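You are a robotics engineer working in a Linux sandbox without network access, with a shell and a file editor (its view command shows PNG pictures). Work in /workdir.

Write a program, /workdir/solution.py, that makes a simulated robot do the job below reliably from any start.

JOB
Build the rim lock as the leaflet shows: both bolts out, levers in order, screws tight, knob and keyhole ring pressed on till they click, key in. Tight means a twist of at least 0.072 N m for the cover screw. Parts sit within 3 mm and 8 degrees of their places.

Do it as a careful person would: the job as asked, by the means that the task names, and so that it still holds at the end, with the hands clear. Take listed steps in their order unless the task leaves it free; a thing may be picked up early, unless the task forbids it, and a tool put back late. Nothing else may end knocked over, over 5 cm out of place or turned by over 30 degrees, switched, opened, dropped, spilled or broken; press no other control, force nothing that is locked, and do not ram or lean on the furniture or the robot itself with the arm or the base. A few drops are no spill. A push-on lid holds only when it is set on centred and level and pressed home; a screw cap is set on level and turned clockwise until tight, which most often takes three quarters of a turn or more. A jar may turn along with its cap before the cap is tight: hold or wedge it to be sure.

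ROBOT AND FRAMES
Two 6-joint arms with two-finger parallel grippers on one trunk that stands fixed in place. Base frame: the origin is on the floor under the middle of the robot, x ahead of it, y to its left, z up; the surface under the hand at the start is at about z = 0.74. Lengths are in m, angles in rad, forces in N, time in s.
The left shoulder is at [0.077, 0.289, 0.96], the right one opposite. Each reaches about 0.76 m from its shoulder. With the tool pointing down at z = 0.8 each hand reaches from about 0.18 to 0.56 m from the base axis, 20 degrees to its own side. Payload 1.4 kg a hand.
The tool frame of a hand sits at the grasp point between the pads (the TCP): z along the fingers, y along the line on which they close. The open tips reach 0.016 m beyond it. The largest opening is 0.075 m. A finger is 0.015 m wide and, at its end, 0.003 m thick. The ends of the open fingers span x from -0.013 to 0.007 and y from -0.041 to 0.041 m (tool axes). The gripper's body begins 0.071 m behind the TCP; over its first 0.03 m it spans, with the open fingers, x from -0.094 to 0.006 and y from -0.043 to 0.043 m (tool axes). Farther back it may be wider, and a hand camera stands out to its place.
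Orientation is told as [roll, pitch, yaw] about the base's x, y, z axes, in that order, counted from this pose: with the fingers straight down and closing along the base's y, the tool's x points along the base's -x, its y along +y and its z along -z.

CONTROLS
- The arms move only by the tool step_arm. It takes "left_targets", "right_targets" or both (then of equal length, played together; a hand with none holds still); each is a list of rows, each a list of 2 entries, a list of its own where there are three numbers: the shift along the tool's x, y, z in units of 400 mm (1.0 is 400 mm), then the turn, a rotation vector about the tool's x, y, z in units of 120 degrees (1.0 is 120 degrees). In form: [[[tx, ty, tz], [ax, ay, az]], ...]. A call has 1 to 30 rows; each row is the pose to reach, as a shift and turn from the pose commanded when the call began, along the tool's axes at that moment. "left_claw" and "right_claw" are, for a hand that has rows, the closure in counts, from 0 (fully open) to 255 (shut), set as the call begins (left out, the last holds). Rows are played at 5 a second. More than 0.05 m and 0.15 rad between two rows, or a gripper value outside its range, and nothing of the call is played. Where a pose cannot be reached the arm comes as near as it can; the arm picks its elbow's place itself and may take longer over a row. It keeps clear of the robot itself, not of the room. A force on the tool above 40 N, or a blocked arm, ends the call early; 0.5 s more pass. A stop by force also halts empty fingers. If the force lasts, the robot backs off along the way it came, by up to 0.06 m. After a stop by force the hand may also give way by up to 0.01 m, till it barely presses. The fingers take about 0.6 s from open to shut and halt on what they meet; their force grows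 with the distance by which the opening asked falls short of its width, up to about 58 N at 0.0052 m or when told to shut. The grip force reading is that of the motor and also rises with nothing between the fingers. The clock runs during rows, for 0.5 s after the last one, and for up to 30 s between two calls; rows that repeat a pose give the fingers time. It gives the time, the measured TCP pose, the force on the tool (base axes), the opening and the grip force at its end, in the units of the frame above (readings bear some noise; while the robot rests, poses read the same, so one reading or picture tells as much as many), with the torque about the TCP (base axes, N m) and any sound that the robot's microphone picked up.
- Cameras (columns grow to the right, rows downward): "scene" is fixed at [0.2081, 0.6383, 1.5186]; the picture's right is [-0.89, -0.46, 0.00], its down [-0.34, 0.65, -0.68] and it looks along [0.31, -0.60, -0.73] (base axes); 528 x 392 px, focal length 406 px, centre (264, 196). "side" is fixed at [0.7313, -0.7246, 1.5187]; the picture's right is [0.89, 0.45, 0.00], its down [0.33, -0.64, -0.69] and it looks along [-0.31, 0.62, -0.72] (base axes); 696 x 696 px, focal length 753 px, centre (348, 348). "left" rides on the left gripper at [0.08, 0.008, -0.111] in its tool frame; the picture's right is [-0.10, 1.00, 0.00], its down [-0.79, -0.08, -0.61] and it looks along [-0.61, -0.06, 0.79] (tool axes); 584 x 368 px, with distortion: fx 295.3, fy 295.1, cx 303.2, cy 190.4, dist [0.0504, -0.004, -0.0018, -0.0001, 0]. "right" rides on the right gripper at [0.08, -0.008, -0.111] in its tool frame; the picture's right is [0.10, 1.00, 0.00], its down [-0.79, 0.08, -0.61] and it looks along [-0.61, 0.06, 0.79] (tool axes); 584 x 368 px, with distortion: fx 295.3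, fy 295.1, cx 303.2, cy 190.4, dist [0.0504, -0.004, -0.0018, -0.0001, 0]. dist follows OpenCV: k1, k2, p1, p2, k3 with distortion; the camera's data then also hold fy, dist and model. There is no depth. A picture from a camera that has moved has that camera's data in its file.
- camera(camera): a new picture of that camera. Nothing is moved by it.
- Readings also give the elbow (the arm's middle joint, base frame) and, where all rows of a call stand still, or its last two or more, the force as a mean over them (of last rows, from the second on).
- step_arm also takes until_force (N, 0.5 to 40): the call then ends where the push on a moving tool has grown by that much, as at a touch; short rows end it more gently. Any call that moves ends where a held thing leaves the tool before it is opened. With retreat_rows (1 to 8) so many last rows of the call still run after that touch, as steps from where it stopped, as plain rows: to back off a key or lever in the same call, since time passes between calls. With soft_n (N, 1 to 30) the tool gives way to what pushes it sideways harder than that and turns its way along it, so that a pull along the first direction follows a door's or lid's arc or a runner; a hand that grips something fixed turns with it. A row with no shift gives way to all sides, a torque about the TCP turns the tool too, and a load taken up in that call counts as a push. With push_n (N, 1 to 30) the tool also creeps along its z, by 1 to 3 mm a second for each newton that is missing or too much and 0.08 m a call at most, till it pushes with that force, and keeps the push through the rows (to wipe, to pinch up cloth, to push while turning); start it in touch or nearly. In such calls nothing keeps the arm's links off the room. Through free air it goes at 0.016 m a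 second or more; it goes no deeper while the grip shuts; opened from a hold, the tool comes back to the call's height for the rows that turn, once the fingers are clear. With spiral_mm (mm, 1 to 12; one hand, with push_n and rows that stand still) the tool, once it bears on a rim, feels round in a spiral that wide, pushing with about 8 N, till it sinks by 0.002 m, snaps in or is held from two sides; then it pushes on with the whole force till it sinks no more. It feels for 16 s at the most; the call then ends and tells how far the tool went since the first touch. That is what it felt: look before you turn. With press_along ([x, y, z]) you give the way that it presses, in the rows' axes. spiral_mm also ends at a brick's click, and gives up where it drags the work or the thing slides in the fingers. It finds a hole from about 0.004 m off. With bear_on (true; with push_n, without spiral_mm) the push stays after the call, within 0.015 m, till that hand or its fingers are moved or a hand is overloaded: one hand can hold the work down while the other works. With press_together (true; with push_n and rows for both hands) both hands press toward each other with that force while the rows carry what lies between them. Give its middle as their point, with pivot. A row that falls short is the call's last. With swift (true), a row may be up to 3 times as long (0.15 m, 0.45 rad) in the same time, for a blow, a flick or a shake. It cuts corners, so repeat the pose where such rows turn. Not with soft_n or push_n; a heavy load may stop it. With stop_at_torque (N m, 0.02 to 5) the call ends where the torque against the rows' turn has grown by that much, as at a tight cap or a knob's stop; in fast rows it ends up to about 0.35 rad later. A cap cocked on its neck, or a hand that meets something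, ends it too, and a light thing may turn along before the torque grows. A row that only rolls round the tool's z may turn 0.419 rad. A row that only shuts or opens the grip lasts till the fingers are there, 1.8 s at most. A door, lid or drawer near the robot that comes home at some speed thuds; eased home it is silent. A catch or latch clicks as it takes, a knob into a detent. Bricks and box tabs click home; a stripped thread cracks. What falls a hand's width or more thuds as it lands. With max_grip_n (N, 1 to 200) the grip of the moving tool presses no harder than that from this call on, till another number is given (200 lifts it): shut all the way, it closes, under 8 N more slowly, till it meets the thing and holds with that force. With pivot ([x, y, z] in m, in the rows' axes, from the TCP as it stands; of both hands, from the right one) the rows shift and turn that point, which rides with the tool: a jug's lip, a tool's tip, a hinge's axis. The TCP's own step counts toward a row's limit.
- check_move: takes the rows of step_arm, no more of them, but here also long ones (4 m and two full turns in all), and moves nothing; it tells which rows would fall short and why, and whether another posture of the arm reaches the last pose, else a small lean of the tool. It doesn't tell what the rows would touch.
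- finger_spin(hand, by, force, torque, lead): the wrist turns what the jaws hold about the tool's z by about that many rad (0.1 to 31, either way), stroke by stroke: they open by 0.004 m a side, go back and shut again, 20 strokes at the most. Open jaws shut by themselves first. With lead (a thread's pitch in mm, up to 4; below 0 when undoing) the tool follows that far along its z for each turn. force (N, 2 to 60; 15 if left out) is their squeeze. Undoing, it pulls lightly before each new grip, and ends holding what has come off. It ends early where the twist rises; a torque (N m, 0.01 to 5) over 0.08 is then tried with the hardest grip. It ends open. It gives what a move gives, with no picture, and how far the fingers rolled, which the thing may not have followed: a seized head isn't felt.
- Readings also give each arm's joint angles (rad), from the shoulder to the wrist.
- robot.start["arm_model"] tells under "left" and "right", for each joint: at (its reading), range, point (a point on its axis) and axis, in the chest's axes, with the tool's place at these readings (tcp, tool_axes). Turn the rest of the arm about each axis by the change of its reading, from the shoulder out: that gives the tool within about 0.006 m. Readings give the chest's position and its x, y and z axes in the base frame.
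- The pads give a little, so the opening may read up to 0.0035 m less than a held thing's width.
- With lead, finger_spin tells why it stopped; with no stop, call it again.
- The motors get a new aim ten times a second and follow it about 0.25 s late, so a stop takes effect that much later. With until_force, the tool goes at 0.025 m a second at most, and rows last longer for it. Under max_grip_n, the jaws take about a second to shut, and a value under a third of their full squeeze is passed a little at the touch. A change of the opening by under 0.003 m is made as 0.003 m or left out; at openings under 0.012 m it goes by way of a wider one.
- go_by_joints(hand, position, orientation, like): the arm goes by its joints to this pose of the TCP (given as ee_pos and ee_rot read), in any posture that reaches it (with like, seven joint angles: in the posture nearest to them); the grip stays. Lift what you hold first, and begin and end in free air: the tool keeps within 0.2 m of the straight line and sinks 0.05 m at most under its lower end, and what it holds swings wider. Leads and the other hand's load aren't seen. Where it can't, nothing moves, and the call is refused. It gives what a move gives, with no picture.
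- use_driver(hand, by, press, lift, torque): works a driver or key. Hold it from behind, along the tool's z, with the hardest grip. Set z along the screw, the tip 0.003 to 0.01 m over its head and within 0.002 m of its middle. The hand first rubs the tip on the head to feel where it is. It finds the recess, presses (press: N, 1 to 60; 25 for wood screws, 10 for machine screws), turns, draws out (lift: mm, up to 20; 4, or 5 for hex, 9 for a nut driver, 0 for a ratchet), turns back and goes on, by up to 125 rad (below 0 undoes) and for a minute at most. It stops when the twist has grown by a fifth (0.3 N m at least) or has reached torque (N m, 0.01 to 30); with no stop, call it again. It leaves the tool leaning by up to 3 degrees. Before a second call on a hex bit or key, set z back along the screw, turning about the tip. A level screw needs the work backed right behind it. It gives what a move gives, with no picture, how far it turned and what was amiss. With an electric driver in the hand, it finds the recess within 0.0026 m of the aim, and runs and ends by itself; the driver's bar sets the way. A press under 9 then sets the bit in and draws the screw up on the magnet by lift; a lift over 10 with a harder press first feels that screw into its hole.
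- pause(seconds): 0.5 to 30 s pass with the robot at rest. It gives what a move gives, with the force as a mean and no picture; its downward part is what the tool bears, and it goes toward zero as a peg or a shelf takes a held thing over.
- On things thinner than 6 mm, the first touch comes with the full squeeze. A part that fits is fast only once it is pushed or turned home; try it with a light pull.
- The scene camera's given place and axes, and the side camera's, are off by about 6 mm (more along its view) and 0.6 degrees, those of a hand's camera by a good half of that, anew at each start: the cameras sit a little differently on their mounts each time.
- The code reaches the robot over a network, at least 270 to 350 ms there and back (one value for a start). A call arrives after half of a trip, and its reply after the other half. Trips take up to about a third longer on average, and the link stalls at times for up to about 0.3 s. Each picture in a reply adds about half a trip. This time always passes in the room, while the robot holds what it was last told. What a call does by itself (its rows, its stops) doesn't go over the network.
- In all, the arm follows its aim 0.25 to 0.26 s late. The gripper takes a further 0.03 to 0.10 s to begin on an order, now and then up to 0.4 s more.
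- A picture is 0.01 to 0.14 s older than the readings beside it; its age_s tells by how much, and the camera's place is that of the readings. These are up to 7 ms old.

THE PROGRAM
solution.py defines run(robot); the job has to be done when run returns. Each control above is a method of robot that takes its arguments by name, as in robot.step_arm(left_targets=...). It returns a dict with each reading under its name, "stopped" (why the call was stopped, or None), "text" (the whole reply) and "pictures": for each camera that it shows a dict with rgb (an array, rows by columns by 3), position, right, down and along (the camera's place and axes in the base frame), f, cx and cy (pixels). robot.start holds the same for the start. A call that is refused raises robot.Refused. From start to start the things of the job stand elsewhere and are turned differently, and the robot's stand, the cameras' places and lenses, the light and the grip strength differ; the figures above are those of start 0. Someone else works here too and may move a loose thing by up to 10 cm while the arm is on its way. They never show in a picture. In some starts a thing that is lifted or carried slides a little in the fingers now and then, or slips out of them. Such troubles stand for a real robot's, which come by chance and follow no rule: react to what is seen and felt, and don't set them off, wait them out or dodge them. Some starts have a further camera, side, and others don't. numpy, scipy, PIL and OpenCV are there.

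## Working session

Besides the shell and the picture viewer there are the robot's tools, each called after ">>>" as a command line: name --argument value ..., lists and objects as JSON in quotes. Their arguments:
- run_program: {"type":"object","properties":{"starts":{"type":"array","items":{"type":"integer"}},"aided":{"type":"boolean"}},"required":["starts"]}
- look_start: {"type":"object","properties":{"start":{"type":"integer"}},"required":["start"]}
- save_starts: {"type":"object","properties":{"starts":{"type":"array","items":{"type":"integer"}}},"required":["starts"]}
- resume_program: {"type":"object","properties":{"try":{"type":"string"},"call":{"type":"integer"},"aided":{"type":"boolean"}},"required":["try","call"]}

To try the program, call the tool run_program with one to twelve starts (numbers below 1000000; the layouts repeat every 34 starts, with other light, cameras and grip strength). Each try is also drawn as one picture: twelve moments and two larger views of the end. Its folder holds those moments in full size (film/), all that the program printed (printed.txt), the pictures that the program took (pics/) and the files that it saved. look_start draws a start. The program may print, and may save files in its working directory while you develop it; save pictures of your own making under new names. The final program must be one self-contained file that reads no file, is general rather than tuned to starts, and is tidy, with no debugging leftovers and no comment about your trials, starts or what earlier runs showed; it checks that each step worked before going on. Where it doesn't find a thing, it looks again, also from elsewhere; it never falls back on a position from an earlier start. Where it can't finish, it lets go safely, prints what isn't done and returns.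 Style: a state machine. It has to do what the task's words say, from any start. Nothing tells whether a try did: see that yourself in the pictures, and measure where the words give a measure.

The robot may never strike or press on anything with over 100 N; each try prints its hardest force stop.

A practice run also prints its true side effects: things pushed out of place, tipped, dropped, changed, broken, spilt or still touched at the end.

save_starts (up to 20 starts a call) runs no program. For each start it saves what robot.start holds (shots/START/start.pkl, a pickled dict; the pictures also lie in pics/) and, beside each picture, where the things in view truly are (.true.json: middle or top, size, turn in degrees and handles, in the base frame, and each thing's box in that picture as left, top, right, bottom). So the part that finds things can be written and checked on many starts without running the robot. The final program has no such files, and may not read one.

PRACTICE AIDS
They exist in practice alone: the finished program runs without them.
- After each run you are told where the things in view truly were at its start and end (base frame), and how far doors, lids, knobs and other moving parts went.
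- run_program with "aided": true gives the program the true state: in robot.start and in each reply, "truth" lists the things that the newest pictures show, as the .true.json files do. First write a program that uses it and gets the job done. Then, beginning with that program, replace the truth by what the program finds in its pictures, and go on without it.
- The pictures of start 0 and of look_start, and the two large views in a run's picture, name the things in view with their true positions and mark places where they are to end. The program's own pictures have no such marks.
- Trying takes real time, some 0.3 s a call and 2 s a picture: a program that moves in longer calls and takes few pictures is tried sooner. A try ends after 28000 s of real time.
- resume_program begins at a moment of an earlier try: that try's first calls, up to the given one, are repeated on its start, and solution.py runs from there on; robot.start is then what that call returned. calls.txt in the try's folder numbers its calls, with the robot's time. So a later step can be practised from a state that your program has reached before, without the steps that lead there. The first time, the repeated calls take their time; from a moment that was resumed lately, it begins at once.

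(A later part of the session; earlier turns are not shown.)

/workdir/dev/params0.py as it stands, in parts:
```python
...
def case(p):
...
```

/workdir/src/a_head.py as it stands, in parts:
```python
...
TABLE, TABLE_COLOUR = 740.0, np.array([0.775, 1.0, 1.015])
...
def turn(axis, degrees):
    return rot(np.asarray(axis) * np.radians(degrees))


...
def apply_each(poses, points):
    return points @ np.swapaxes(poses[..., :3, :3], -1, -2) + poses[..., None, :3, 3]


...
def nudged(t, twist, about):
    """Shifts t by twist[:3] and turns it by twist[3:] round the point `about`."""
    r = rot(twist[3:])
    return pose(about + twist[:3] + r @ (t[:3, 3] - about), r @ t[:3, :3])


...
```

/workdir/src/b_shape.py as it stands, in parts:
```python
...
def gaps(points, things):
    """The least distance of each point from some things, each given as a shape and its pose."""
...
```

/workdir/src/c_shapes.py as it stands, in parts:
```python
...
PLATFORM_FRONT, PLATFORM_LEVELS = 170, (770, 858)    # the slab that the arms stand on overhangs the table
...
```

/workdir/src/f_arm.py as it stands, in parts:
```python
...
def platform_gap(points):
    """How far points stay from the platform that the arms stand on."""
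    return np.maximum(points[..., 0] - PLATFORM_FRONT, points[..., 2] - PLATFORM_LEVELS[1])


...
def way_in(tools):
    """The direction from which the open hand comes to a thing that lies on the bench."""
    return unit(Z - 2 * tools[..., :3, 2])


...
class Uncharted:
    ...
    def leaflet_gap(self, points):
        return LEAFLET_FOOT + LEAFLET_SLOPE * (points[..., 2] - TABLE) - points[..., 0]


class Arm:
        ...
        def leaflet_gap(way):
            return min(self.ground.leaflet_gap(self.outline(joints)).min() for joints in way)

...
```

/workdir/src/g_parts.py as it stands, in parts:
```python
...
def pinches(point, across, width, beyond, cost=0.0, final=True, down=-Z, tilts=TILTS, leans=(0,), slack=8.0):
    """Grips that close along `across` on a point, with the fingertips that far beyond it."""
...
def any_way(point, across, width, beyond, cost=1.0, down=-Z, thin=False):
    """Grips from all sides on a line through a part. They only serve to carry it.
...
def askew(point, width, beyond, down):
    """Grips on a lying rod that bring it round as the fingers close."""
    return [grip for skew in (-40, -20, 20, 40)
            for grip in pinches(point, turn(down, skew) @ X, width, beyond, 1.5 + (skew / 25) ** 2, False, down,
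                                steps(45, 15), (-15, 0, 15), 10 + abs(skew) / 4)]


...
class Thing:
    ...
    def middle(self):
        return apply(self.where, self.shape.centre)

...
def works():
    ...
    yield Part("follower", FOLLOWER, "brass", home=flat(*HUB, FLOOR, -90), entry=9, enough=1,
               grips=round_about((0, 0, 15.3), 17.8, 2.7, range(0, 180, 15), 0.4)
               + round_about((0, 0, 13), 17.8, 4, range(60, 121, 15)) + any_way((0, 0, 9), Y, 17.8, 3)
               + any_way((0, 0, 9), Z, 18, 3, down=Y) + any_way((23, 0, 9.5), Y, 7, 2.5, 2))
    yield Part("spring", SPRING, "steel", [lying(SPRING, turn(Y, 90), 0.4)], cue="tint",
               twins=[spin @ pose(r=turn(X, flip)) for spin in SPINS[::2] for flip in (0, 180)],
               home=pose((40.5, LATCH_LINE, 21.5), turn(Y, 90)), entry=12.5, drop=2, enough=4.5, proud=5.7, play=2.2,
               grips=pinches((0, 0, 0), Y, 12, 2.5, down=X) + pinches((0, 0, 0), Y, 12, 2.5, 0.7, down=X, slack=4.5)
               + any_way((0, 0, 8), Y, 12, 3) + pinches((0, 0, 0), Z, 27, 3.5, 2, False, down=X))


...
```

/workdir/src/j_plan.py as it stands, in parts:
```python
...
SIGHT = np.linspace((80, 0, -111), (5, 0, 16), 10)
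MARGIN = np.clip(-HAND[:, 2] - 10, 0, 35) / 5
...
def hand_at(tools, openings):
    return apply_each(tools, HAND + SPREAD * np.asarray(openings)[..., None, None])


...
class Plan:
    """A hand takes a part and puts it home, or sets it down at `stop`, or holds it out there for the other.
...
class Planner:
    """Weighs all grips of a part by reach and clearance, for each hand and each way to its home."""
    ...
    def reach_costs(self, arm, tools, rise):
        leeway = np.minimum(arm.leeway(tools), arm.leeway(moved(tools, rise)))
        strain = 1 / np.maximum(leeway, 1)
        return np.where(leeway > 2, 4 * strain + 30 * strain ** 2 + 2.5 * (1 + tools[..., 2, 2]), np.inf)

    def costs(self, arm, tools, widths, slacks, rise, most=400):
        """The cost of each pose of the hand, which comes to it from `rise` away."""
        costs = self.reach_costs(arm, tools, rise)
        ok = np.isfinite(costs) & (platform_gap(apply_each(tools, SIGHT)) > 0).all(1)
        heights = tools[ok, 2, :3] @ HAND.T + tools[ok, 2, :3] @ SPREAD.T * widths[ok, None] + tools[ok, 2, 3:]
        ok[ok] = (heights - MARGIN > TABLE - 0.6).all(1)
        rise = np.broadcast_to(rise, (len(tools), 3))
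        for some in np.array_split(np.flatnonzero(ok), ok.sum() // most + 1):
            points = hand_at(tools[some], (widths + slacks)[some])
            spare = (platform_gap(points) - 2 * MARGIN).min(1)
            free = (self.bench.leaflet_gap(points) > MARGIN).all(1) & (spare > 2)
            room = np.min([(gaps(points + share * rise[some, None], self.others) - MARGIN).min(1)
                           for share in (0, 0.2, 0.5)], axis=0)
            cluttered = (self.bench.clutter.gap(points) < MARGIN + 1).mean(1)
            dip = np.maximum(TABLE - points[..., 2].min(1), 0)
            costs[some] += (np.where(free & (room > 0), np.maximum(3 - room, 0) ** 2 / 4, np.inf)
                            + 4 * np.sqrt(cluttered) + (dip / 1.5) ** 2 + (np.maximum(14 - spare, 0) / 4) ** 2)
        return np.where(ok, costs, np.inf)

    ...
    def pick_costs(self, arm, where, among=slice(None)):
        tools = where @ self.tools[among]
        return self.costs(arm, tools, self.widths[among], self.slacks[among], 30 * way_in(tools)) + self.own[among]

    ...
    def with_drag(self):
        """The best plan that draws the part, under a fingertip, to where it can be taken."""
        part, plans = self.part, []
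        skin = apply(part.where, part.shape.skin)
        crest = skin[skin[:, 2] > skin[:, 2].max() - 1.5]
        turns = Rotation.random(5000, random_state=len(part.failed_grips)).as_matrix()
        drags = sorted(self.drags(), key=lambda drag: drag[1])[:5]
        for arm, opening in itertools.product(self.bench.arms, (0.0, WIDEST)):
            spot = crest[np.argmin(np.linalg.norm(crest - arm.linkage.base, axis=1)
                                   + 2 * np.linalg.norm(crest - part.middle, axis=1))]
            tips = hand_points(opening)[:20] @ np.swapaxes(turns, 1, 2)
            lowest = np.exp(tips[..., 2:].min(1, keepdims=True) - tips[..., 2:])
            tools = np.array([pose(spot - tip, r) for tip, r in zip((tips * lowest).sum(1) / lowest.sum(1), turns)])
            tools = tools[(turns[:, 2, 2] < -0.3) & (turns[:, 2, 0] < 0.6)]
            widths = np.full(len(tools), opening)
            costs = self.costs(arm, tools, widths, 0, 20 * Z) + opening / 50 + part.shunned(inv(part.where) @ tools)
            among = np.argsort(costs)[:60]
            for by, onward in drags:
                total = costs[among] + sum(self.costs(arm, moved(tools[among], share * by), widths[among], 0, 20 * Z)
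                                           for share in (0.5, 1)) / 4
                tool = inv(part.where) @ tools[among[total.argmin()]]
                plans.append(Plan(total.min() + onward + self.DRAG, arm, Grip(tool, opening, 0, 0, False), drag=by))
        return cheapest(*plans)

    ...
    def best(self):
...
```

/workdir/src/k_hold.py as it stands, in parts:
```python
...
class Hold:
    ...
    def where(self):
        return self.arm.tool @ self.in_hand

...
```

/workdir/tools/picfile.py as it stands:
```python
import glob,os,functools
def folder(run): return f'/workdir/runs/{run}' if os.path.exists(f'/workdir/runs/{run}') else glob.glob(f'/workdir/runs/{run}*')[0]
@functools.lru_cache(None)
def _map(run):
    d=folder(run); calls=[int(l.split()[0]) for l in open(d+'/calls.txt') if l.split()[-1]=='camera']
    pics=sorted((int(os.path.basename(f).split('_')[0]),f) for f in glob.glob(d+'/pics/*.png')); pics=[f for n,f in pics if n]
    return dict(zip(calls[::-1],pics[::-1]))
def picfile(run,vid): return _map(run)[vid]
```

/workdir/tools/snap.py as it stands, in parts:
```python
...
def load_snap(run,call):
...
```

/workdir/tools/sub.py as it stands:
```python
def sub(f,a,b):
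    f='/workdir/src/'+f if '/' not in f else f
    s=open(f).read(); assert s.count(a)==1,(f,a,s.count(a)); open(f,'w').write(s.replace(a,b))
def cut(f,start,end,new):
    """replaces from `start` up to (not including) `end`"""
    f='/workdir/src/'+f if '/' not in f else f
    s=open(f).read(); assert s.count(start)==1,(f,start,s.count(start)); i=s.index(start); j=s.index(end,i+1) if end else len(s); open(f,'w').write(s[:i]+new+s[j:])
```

```bash
cd /workdir && export OMP_NUM_THREADS=1 && cat > /tmp/t.py <<'E'
import sys; sys.path.insert(0,'/workdir/tools')
from snap import *
job=load_snap('053_start1052',200); B=job.bench; p=B.named['spring']; W=p.where; print(W.round(2), PLATFORM_FRONT, PLATFORM_LEVELS)
p.grips=p.grips+pinches((0,0,10.5),Y,12,3,2,False,X,(-35,-30,-25))+pinches((0,0,10.5),Y,12,3,2,False,X,(35,30,25))
P=Planner(B,p)
for arm in B.arms:
    T=W@P.tools; rise=30*way_in(T); c=P.reach_costs(arm,T,rise); ok=np.isfinite(c); n1=ok.sum()
    s=platform_gap(apply_each(T,SIGHT)).min(1); pts=hand_at(T,P.widths+P.slacks); spare=(platform_gap(pts)-2*MARGIN).min(1); h=(hand_at(T,P.widths)[...,2]-MARGIN).min(1)-TABLE
    room=(gaps(pts,P.others)-MARGIN).min(1)
    good=ok&(h>-.6); print(arm.side,n1,good.sum(),(good&(s>0)).sum(),(good&(spare>2)).sum(),(good&(s>0)&(spare>2)).sum(),(good&(s>0)&(spare>2)&(room>0)).sum())
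    for k in np.flatnonzero(good)[np.argsort(-np.minimum(s,spare)[good])][:8]: print('  s %.1f spare %.1f room %.1f c %.1f'%(s[k],spare[k],room[k],c[k]),'z',T[k,:3,2].round(2),'x',T[k,:3,0].round(2),T[k,:3,3].round(1),P.widths[k])
E
timeout 300 python3 /tmp/t.py
```

```text
[[ -0.     0.27  -0.96 177.98]
 [  0.     0.96   0.27  27.56]
 [  1.    -0.    -0.   746.  ]
 [  0.     0.     0.     1.  ]] 170 (770, 858)
right 1259 492 216 7 7 0
  s 7.3 spare 4.4 room -4.5 c 0.5 z [-0.48  0.14 -0.87] x [-0.83  0.23  0.5 ] [190.3  24.1 759.3] 12
  s 7.2 spare 3.2 room -7.5 c 0.6 z [-0.55  0.16 -0.82] x [-0.79  0.22  0.57] [189.9  24.2 759. ] 12
  s 6.2 spare 2.3 room -7.5 c 0.7 z [-0.54 -0.08 -0.84] x [-0.8   0.36  0.48] [188.8  28.1 758.9] 12
  s 6.2 spare 2.3 room -7.5 c 0.7 z [-0.54 -0.08 -0.84] x [-0.8   0.36  0.48] [188.8  28.1 758.9] 12
  s 6.2 spare 2.3 room -7.5 c 0.7 z [-0.54 -0.08 -0.84] x [-0.8   0.36  0.48] [188.8  28.1 758.9] 12
  s 6.2 spare 2.3 room -7.5 c 0.7 z [-0.54 -0.08 -0.84] x [-0.8   0.36  0.48] [188.8  28.1 758.9] 12
  s 4.9 spare 2.0 room -2.5 c 0.5 z [-0.48  0.14 -0.87] x [-0.83  0.23  0.5 ] [187.9  24.8 759.3] 12
  s 4.9 spare 2.0 room -2.5 c 0.5 z [-0.48  0.14 -0.87] x [-0.83  0.23  0.5 ] [187.9  24.8 759.3] 12
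left 1117 374 155 7 7 0
  s 7.3 spare 4.4 room -4.5 c 0.6 z [-0.48  0.14 -0.87] x [-0.83  0.23  0.5 ] [190.3  24.1 759.3] 12
  s 7.2 spare 3.2 room -7.5 c 0.9 z [-0.55  0.16 -0.82] x [-0.79  0.22  0.57] [189.9  24.2 759. ] 12
  s 6.2 spare 2.3 room -7.5 c 0.6 z [-0.54 -0.08 -0.84] x [-0.8   0.36  0.48] [188.8  28.1 758.9] 12
  s 6.2 spare 2.3 room -7.5 c 0.6 z [-0.54 -0.08 -0.84] x [-0.8   0.36  0.48] [188.8  28.1 758.9] 12
  s 6.2 spare 2.3 room -7.5 c 0.6 z [-0.54 -0.08 -0.84] x [-0.8   0.36  0.48] [188.8  28.1 758.9] 12
  s 6.2 spare 2.3 room -7.5 c 0.6 z [-0.54 -0.08 -0.84] x [-0.8   0.36  0.48] [188.8  28.1 758.9] 12
  s 4.9 spare 2.0 room -2.5 c 0.6 z [-0.48  0.14 -0.87] x [-0.83  0.23  0.5 ] [187.9  24.8 759.3] 12
  s 4.9 spare 2.0 room -2.5 c 0.6 z [-0.48  0.14 -0.87] x [-0.83  0.23  0.5 ] [187.9  24.8 759.3] 12
```

```bash
cd /workdir && export OMP_NUM_THREADS=1 && cat > /tmp/t.py <<'E'
import sys; sys.path.insert(0,'/workdir/tools')
from snap import *
import time
job=load_snap('053_start1052',200); B=job.bench; p=B.named['spring']; W=p.where; g0=p.grips
def report(tag):
    t=time.time(); P=Planner(B,p); out=[]
    for dx in (-4,-2,0,2):
        for yaw in (0,8,16):
            p.where=nudged(W,np.r_[dx,0,0,0,0,np.radians(yaw)],W[:3,3]); out.append('%.0f'%min(P.pick_costs(a,p.where).min() for a in B.arms))
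        out.append('|')
    print(tag,len(P.grips),*out); p.where=W
    t=time.time(); pl=P.best(); print('plan %.1f'%pl.cost,pl.arm and pl.arm.side,pl.drag,pl.stop is not None and pl.stop[:3,3].round(), pl.arm and (p.where@pl.grip.tool)[:3].round(2).T, time.time()-t)
p.grips=g0+askew((0,0,9),12,3.5,Y); report('askew')
p.grips=g0+[g for skew in (-30,-15,15,30) for g in pinches((0,0,10),turn(Y,skew)@X,12,3.5,1.5+(skew/25)**2,False,Y,(-37.5,-30,-22.5,22.5,30,37.5),(-20,-10,0,10,20),8)]; report('fine')
E
timeout 500 python3 /tmp/t.py
```

```text
askew 9744 inf inf inf | inf inf inf | inf inf inf | inf inf inf |
plan 22.3 left [77.94 45.    0.  ] False [[ -0.16   0.94  -0.32]
 [  0.72  -0.11  -0.69]
 [ -0.68  -0.34  -0.65]
 [188.16  30.77 763.28]] 2.5309455394744873
fine 9888 inf inf inf | inf inf inf | inf inf inf | inf inf inf |
plan 22.3 left [77.94 45.    0.  ] False [[ -0.16   0.94  -0.32]
 [  0.72  -0.11  -0.69]
 [ -0.68  -0.34  -0.65]
 [188.16  30.77 763.28]] 2.596446990966797
```

```bash
cd /workdir && export OMP_NUM_THREADS=1 && cat > /tmp/t.py <<'E'
import sys; sys.path.insert(0,'/workdir/tools')
from snap import *
import time
job=load_snap('053_start1052',200); B=job.bench; p=B.named['spring']; W=p.where; print(B.case.where.round(1), [ (t.name,t.middle.round()) for t in B.things if t.where is not None and np.linalg.norm(t.middle-p.middle)<220])
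# base-frame grips
rows=[]
for along in (6,10,12):
  for skew in range(-90,91,15):
    for tilt in np.arange(-45,46,7.5):
      for lean in range(-40,41,10):
        ax=-W[:3,2]; pt=W[:3,3]+ax*along; across=turn(Z,skew)@np.cross(Z,ax)
        for g in pinches(pt,across,12,3.5,0,False,-Z,[tilt],[lean]): rows.append((along,skew,tilt,lean,g.tool))
T=np.array([r[4] for r in rows]); P=Planner(B,p); w=np.full(len(T),12.)
s=platform_gap(apply_each(T,SIGHT)).min(1); pts=hand_at(T,w+8); spare=(platform_gap(pts)-2*MARGIN).min(1); h=(hand_at(T,w)[...,2]-MARGIN).min(1)-TABLE
ok=(s>0)&(spare>0)&(h>-.6); print(ok.sum()); room=np.full(len(T),-99.); room[ok]=(gaps(pts[ok],P.others)-MARGIN).min(1)
c=np.min([P.reach_costs(a,T,30*way_in(T)) for a in B.arms],axis=0)
m=np.min([s+3,spare,room+2],axis=0); m[~np.isfinite(c)]=-99
for k in np.argsort(-m)[:25]: print(rows[k][:4],'s %.1f spare %.1f room %.1f c %.1f h %.1f'%(s[k],spare[k],room[k],c[k],h[k]),T[k,:3,2].round(2),T[k,:3,0].round(2))
E
timeout 500 python3 /tmp/t.py
```

```text
[[  0.   -1.   -0.  365.3]
 [  1.    0.    0.   -5.1]
 [ -0.   -0.    1.  740.1]
 [  0.    0.    0.    1. ]] [('case', array([365.,  -5., 758.])), ('yellow lever', array([255., 142., 756.])), ('white lever', array([312., 151., 756.])), ('latch', array([ 250., -130.,  748.])), ('spring', array([178.,  28., 746.]))]
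43
(6, 30, np.float64(30.0), 0) s 2.9 spare 0.2 room -2.5 c 0.5 h 2.4 [-0.48 -0.12 -0.87] [-0.84 -0.21  0.5 ]
(6, 15, np.float64(30.0), 0) s 2.6 spare 2.8 room -3.0 c 0.5 h 2.4 [-0.5   0.01 -0.87] [-0.87  0.01  0.5 ]
(12, 15, np.float64(30.0), 0) s 8.2 spare 8.6 room -3.5 c 0.5 h 2.4 [-0.5   0.01 -0.87] [-0.87  0.01  0.5 ]
(10, 15, np.float64(30.0), 0) s 6.3 spare 6.7 room -3.5 c 0.5 h 2.4 [-0.5   0.01 -0.87] [-0.87  0.01  0.5 ]
(10, 30, np.float64(30.0), 10) s 2.4 spare 4.0 room -3.5 c 0.5 h 0.9 [-0.45 -0.27 -0.85] [-0.86 -0.13  0.49]
(12, -30, np.float64(22.5), 20) s 13.8 spare 0.4 room -3.5 c 0.5 h -0.3 [-0.49  0.05 -0.87] [-0.55  0.75  0.36]
(10, 0, np.float64(30.0), -10) s 2.2 spare 3.7 room -3.5 c 0.5 h 0.9 [-0.44  0.28 -0.85] [-0.86  0.15  0.49]
(10, 0, np.float64(30.0), 0) s 6.7 spare 3.8 room -3.5 c 0.5 h 2.4 [-0.48  0.14 -0.87] [-0.83  0.23  0.5 ]
(6, -15, np.float64(22.5), 20) s 6.7 spare 0.1 room -3.5 c 0.5 h -0.3 [-0.49 -0.08 -0.87] [-0.73  0.58  0.36]
(6, 45, np.float64(22.5), -20) s 6.6 spare 0.2 room -3.5 c 0.5 h -0.3 [-0.49  0.09 -0.87] [-0.74 -0.57  0.36]
(6, 30, np.float64(30.0), -10) s 3.9 spare 0.3 room -3.9 c 0.6 h 0.9 [-0.52  0.02 -0.85] [-0.82 -0.3   0.49]
(6, 15, np.float64(30.0), -10) s 2.4 spare 2.8 room -3.9 c 0.5 h 0.9 [-0.5   0.16 -0.85] [-0.87 -0.08  0.49]
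(12, 60, np.float64(22.5), -20) s 13.7 spare 1.0 room -4.3 c 0.5 h -0.3 [-0.49 -0.04 -0.87] [-0.57 -0.74  0.36]
(10, 30, np.float64(22.5), -10) s 0.2 spare 5.9 room -4.5 c 0.4 h 1.0 [-0.41  0.06 -0.91] [-0.88 -0.29  0.38]
(10, 0, np.float64(22.5), 10) s 0.2 spare 5.7 room -4.5 c 0.4 h 1.0 [-0.41 -0.05 -0.91] [-0.87  0.31  0.38]
(10, 30, np.float64(30.0), 0) s 6.6 spare 4.0 room -4.5 c 0.5 h 2.4 [-0.48 -0.12 -0.87] [-0.84 -0.21  0.5 ]
(10, -15, np.float64(30.0), 10) s 9.0 spare 2.1 room -5.5 c 0.5 h 0.9 [-0.51  0.13 -0.85] [-0.7   0.52  0.49]
(6, 15, np.float64(30.0), 10) s 2.7 spare 2.8 room -5.5 c 0.5 h 0.9 [-0.5  -0.14 -0.85] [-0.86  0.1   0.49]
(12, 15, np.float64(30.0), -10) s 8.0 spare 8.3 room -5.5 c 0.5 h 0.9 [-0.5   0.16 -0.85] [-0.87 -0.08  0.49]
(12, 30, np.float64(30.0), 10) s 3.6 spare 5.9 room -5.5 c 0.5 h 0.9 [-0.45 -0.27 -0.85] [-0.86 -0.13  0.49]
(12, 0, np.float64(30.0), -10) s 3.2 spare 5.7 room -5.5 c 0.5 h 0.9 [-0.44  0.28 -0.85] [-0.86  0.15  0.49]
(12, 0, np.float64(30.0), 0) s 8.6 spare 5.7 room -5.5 c 0.5 h 2.4 [-0.48  0.14 -0.87] [-0.83  0.23  0.5 ]
(10, 30, np.float64(30.0), -10) s 7.8 spare 4.1 room -5.5 c 0.6 h 0.9 [-0.52  0.02 -0.85] [-0.82 -0.3   0.49]
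(10, 15, np.float64(30.0), -10) s 6.0 spare 6.7 room -5.5 c 0.5 h 0.9 [-0.5   0.16 -0.85] [-0.87 -0.08  0.49]
(12, 30, np.float64(30.0), -10) s 9.7 spare 6.1 room -6.5 c 0.6 h 0.9 [-0.52  0.02 -0.85] [-0.82 -0.3   0.49]
```

```bash
cd /workdir && export OMP_NUM_THREADS=1 && python3 - <<'E'
import sys; sys.path.insert(0,'tools')
from sub import *
sub('src/j_plan.py','''            free = (self.bench.leaflet_gap(points) > MARGIN).all(1) & (spare > 2)
            room = np.min([(gaps(points + share * rise[some, None], self.others) - MARGIN).min(1)
                           for share in (0, 0.2, 0.5)], axis=0)
''','''            clear = np.min([gaps(points + share * rise[some, None], self.others) for share in (0, 0.2, 0.5)], axis=0)
            free = (self.bench.leaflet_gap(points) > MARGIN).all(1) & (clear > MARGIN / 3).all(1) & (spare > 2)
            room = (clear - MARGIN).min(1)
''')
sub('src/j_plan.py','''np.where(free & (room > 0), np.maximum(3 - room, 0) ** 2 / 4, np.inf)''','''np.where(free, np.where(room > 0, np.maximum(3 - room, 0) ** 2 / 4, 10 - room), np.inf)''')
sub('src/j_plan.py','''                plans.append(Plan(total.min() + onward + self.DRAG, arm,''','''                plans.append(Plan(total.min() + onward + self.DRAG + 2 * len(part.found_at), arm,''')
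sub('src/g_parts.py','''any_way((0, 0, 8), Y, 12, 3) + pinches''','''any_way((0, 0, 9.5), Y, 12, 3) + pinches''')
E
cat > /tmp/t.py <<'E'
import sys; sys.path.insert(0,'/workdir/tools')
from snap import *
import time
job=load_snap('053_start1052',200); B=job.bench; p=B.named['spring']; W=p.where; g0=p.grips
def report(tag):
    t=time.time(); P=Planner(B,p); out=[]
    for dx in (-4,-2,0,2):
        for yaw in (0,8,16):
            p.where=nudged(W,np.r_[dx,0,0,0,0,np.radians(yaw)],W[:3,3]); out.append('%.0f'%min(P.pick_costs(a,p.where).min() for a in B.arms))
        out.append('|')
    print(tag,len(P.grips),*out); p.where=W
    t=time.time(); pl=P.best(); print('plan %.1f'%pl.cost,pl.arm and pl.arm.side,pl.drag,pl.stop is not None and pl.stop[:3,3].round(), pl.arm and (p.where@pl.grip.tool)[:3].round(2).T, time.time()-t)
report('a')
E
timeout 500 python3 /tmp/t.py; cat tools/plans.py
```

```text
a 5880 inf inf 22 | inf 21 19 | inf 19 17 | 23 19 16 |
plan 23.3 left [77.94 45.    0.  ] False [[ -0.16   0.94  -0.32]
 [  0.72  -0.11  -0.69]
 [ -0.68  -0.34  -0.65]
 [188.16  30.77 763.28]] 2.540398359298706
import sys; sys.path.insert(0,'/workdir/tools')
from snap import *
for n in map(int,sys.argv[1:]):
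    B=layout(n); out=[]; t0=time.time()
    for p in B.parts:
        if p.where is not None:
            try:
                pl=Planner(B,p).best()
                if not np.isfinite(pl.cost): raise Setback()
                kind='D%s'%pl.drag[:2].round() if pl.drag is not None else 'H' if pl.taker else 'R' if pl.stop is not None else ''
                out.append('%s:%s%s%.0f'%(p.name[:3],pl.arm.side[0],kind,pl.cost))
            except Setback as e: out.append(p.name[:3]+':XXX'); why(B,p)
        p.where=B.case.where@p.home
    print(n,' '.join(out),'%.0fs'%(time.time()-t0),flush=True)
```

```bash
cd /workdir && export OMP_NUM_THREADS=1 && (timeout 200 python3 tools/plans.py 10 18 21 > /tmp/p1 2>&1 & timeout 200 python3 tools/plans.py 23 28 32 >/tmp/p2 2>&1; wait; cat /tmp/p1 /tmp/p2); cp -r src bak/src_0845; python3 tools/mk.py --stop "time.time()-_T0>10500"
```

```text
Traceback (most recent call last):
  File "/workdir/tools/plans.py", line 8, in <module>
    pl=Planner(B,p).best()
  File "/workdir/src/j_plan.py", line 244, in best
    plan = cheapest(plan, self.with_relay(picks, upright, self.home))
                          ~~~~~~~~~~~~~~~^^^^^^^^^^^^^^^^^^^^^^^^^^^
  File "/workdir/src/j_plan.py", line 170, in with_relay
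    places = self.free_places(rest)
  File "/workdir/src/j_plan.py", line 165, in free_places
    room[np.minimum(clutter.inward(points) - 35, points[..., 0] - 225).min(1) < 0] = -np.inf
                    ~~~~~~~~~~~~~~^^^^^^^^
  File "/workdir/src/i_bench.py", line 222, in inward
    return points[..., 0] - self.edge[0] - self.edge[1] * points[..., 1]
                            ^^^^^^^^^
AttributeError: 'Clutter' object has no attribute 'edge'
Traceback (most recent call last):
  File "/workdir/tools/plans.py", line 8, in <module>
    pl=Planner(B,p).best()
  File "/workdir/src/j_plan.py", line 244, in best
    plan = cheapest(plan, self.with_relay(picks, upright, self.home))
                          ~~~~~~~~~~~~~~~^^^^^^^^^^^^^^^^^^^^^^^^^^^
  File "/workdir/src/j_plan.py", line 170, in with_relay
    places = self.free_places(rest)
  File "/workdir/src/j_plan.py", line 165, in free_places
    room[np.minimum(clutter.inward(points) - 35, points[..., 0] - 225).min(1) < 0] = -np.inf
                    ~~~~~~~~~~~~~~^^^^^^^^
  File "/workdir/src/i_bench.py", line 222, in inward
    return points[..., 0] - self.edge[0] - self.edge[1] * points[..., 1]
                            ^^^^^^^^^
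AttributeError: 'Clutter' object has no attribute 'edge'
161700
```

```bash
cd /workdir && export OMP_NUM_THREADS=1 && sed -i '2a Clutter.edge=(130,0)' tools/plans.py && (timeout 200 python3 tools/plans.py 10 18 21 > /tmp/p1 2>&1 & timeout 200 python3 tools/plans.py 23 28 32 >/tmp/p2 2>&1; wait; cat /tmp/p1 /tmp/p2)
```

```text
10 dea:l2 red:l3 yel:r2 gre:lR10 blu:l3 whi:r2 lat:r3 fol:r4 spr:r3 cov:r2 fir:l4 sec:lR11 spi:l6 ros:l4 kno:l3 key:lH10 6s
18 dea:r2 red:r2 yel:r1 gre:rR9 blu:r2 whi:r1 lat:r3 fol:r1 spr:rD[ 22. -13.]15 cov:r2 fir:r3 sec:lR21 spi:lR11 ros:r5 kno:lR4 key:lH8 9s
  knob [749.  62. 764.] right own 8952 reach 0 0 table 0 leaflet 0 free 0 home 816 best leeway -57.3
  knob [749.  62. 764.] left own 8952 reach 114 114 table 12 leaflet 0 free 0 home 144 best leeway 14.8
21 dea:r1 red:r1 yel:r1 gre:r2 blu:r1 whi:r1 lat:r3 fol:r1 spr:r1 cov:r2 fir:lR7 spi:r4 ros:r4 key:r1 kno:XXX key:lH9 8s
23 dea:r2 red:l5 yel:r2 gre:l5 blu:r4 whi:r2 lat:r4 fol:r1 spr:r2 cov:r1 fir:lR8 sec:lR9 spi:l8 ros:lD[-78.  45.]16 kno:l4 key:lH7 9s
28 dea:r3 red:lR10 yel:r2 gre:lR11 blu:l4 whi:r3 lat:r4 fol:r1 spr:r4 cov:r2 fir:rD[ -0. -90.]17 sec:lR8 spi:l8 ros:lD[-90.   0.]19 kno:l3 key:lH8 9s
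32 dea:l1 red:l1 yel:l1 gre:l1 blu:l1 whi:l1 lat:rR6 fol:r1 cov:r1 fir:l3 sec:lR7 spi:l1 ros:l2 key:r1 kno:l1 key:rH7 8s
```

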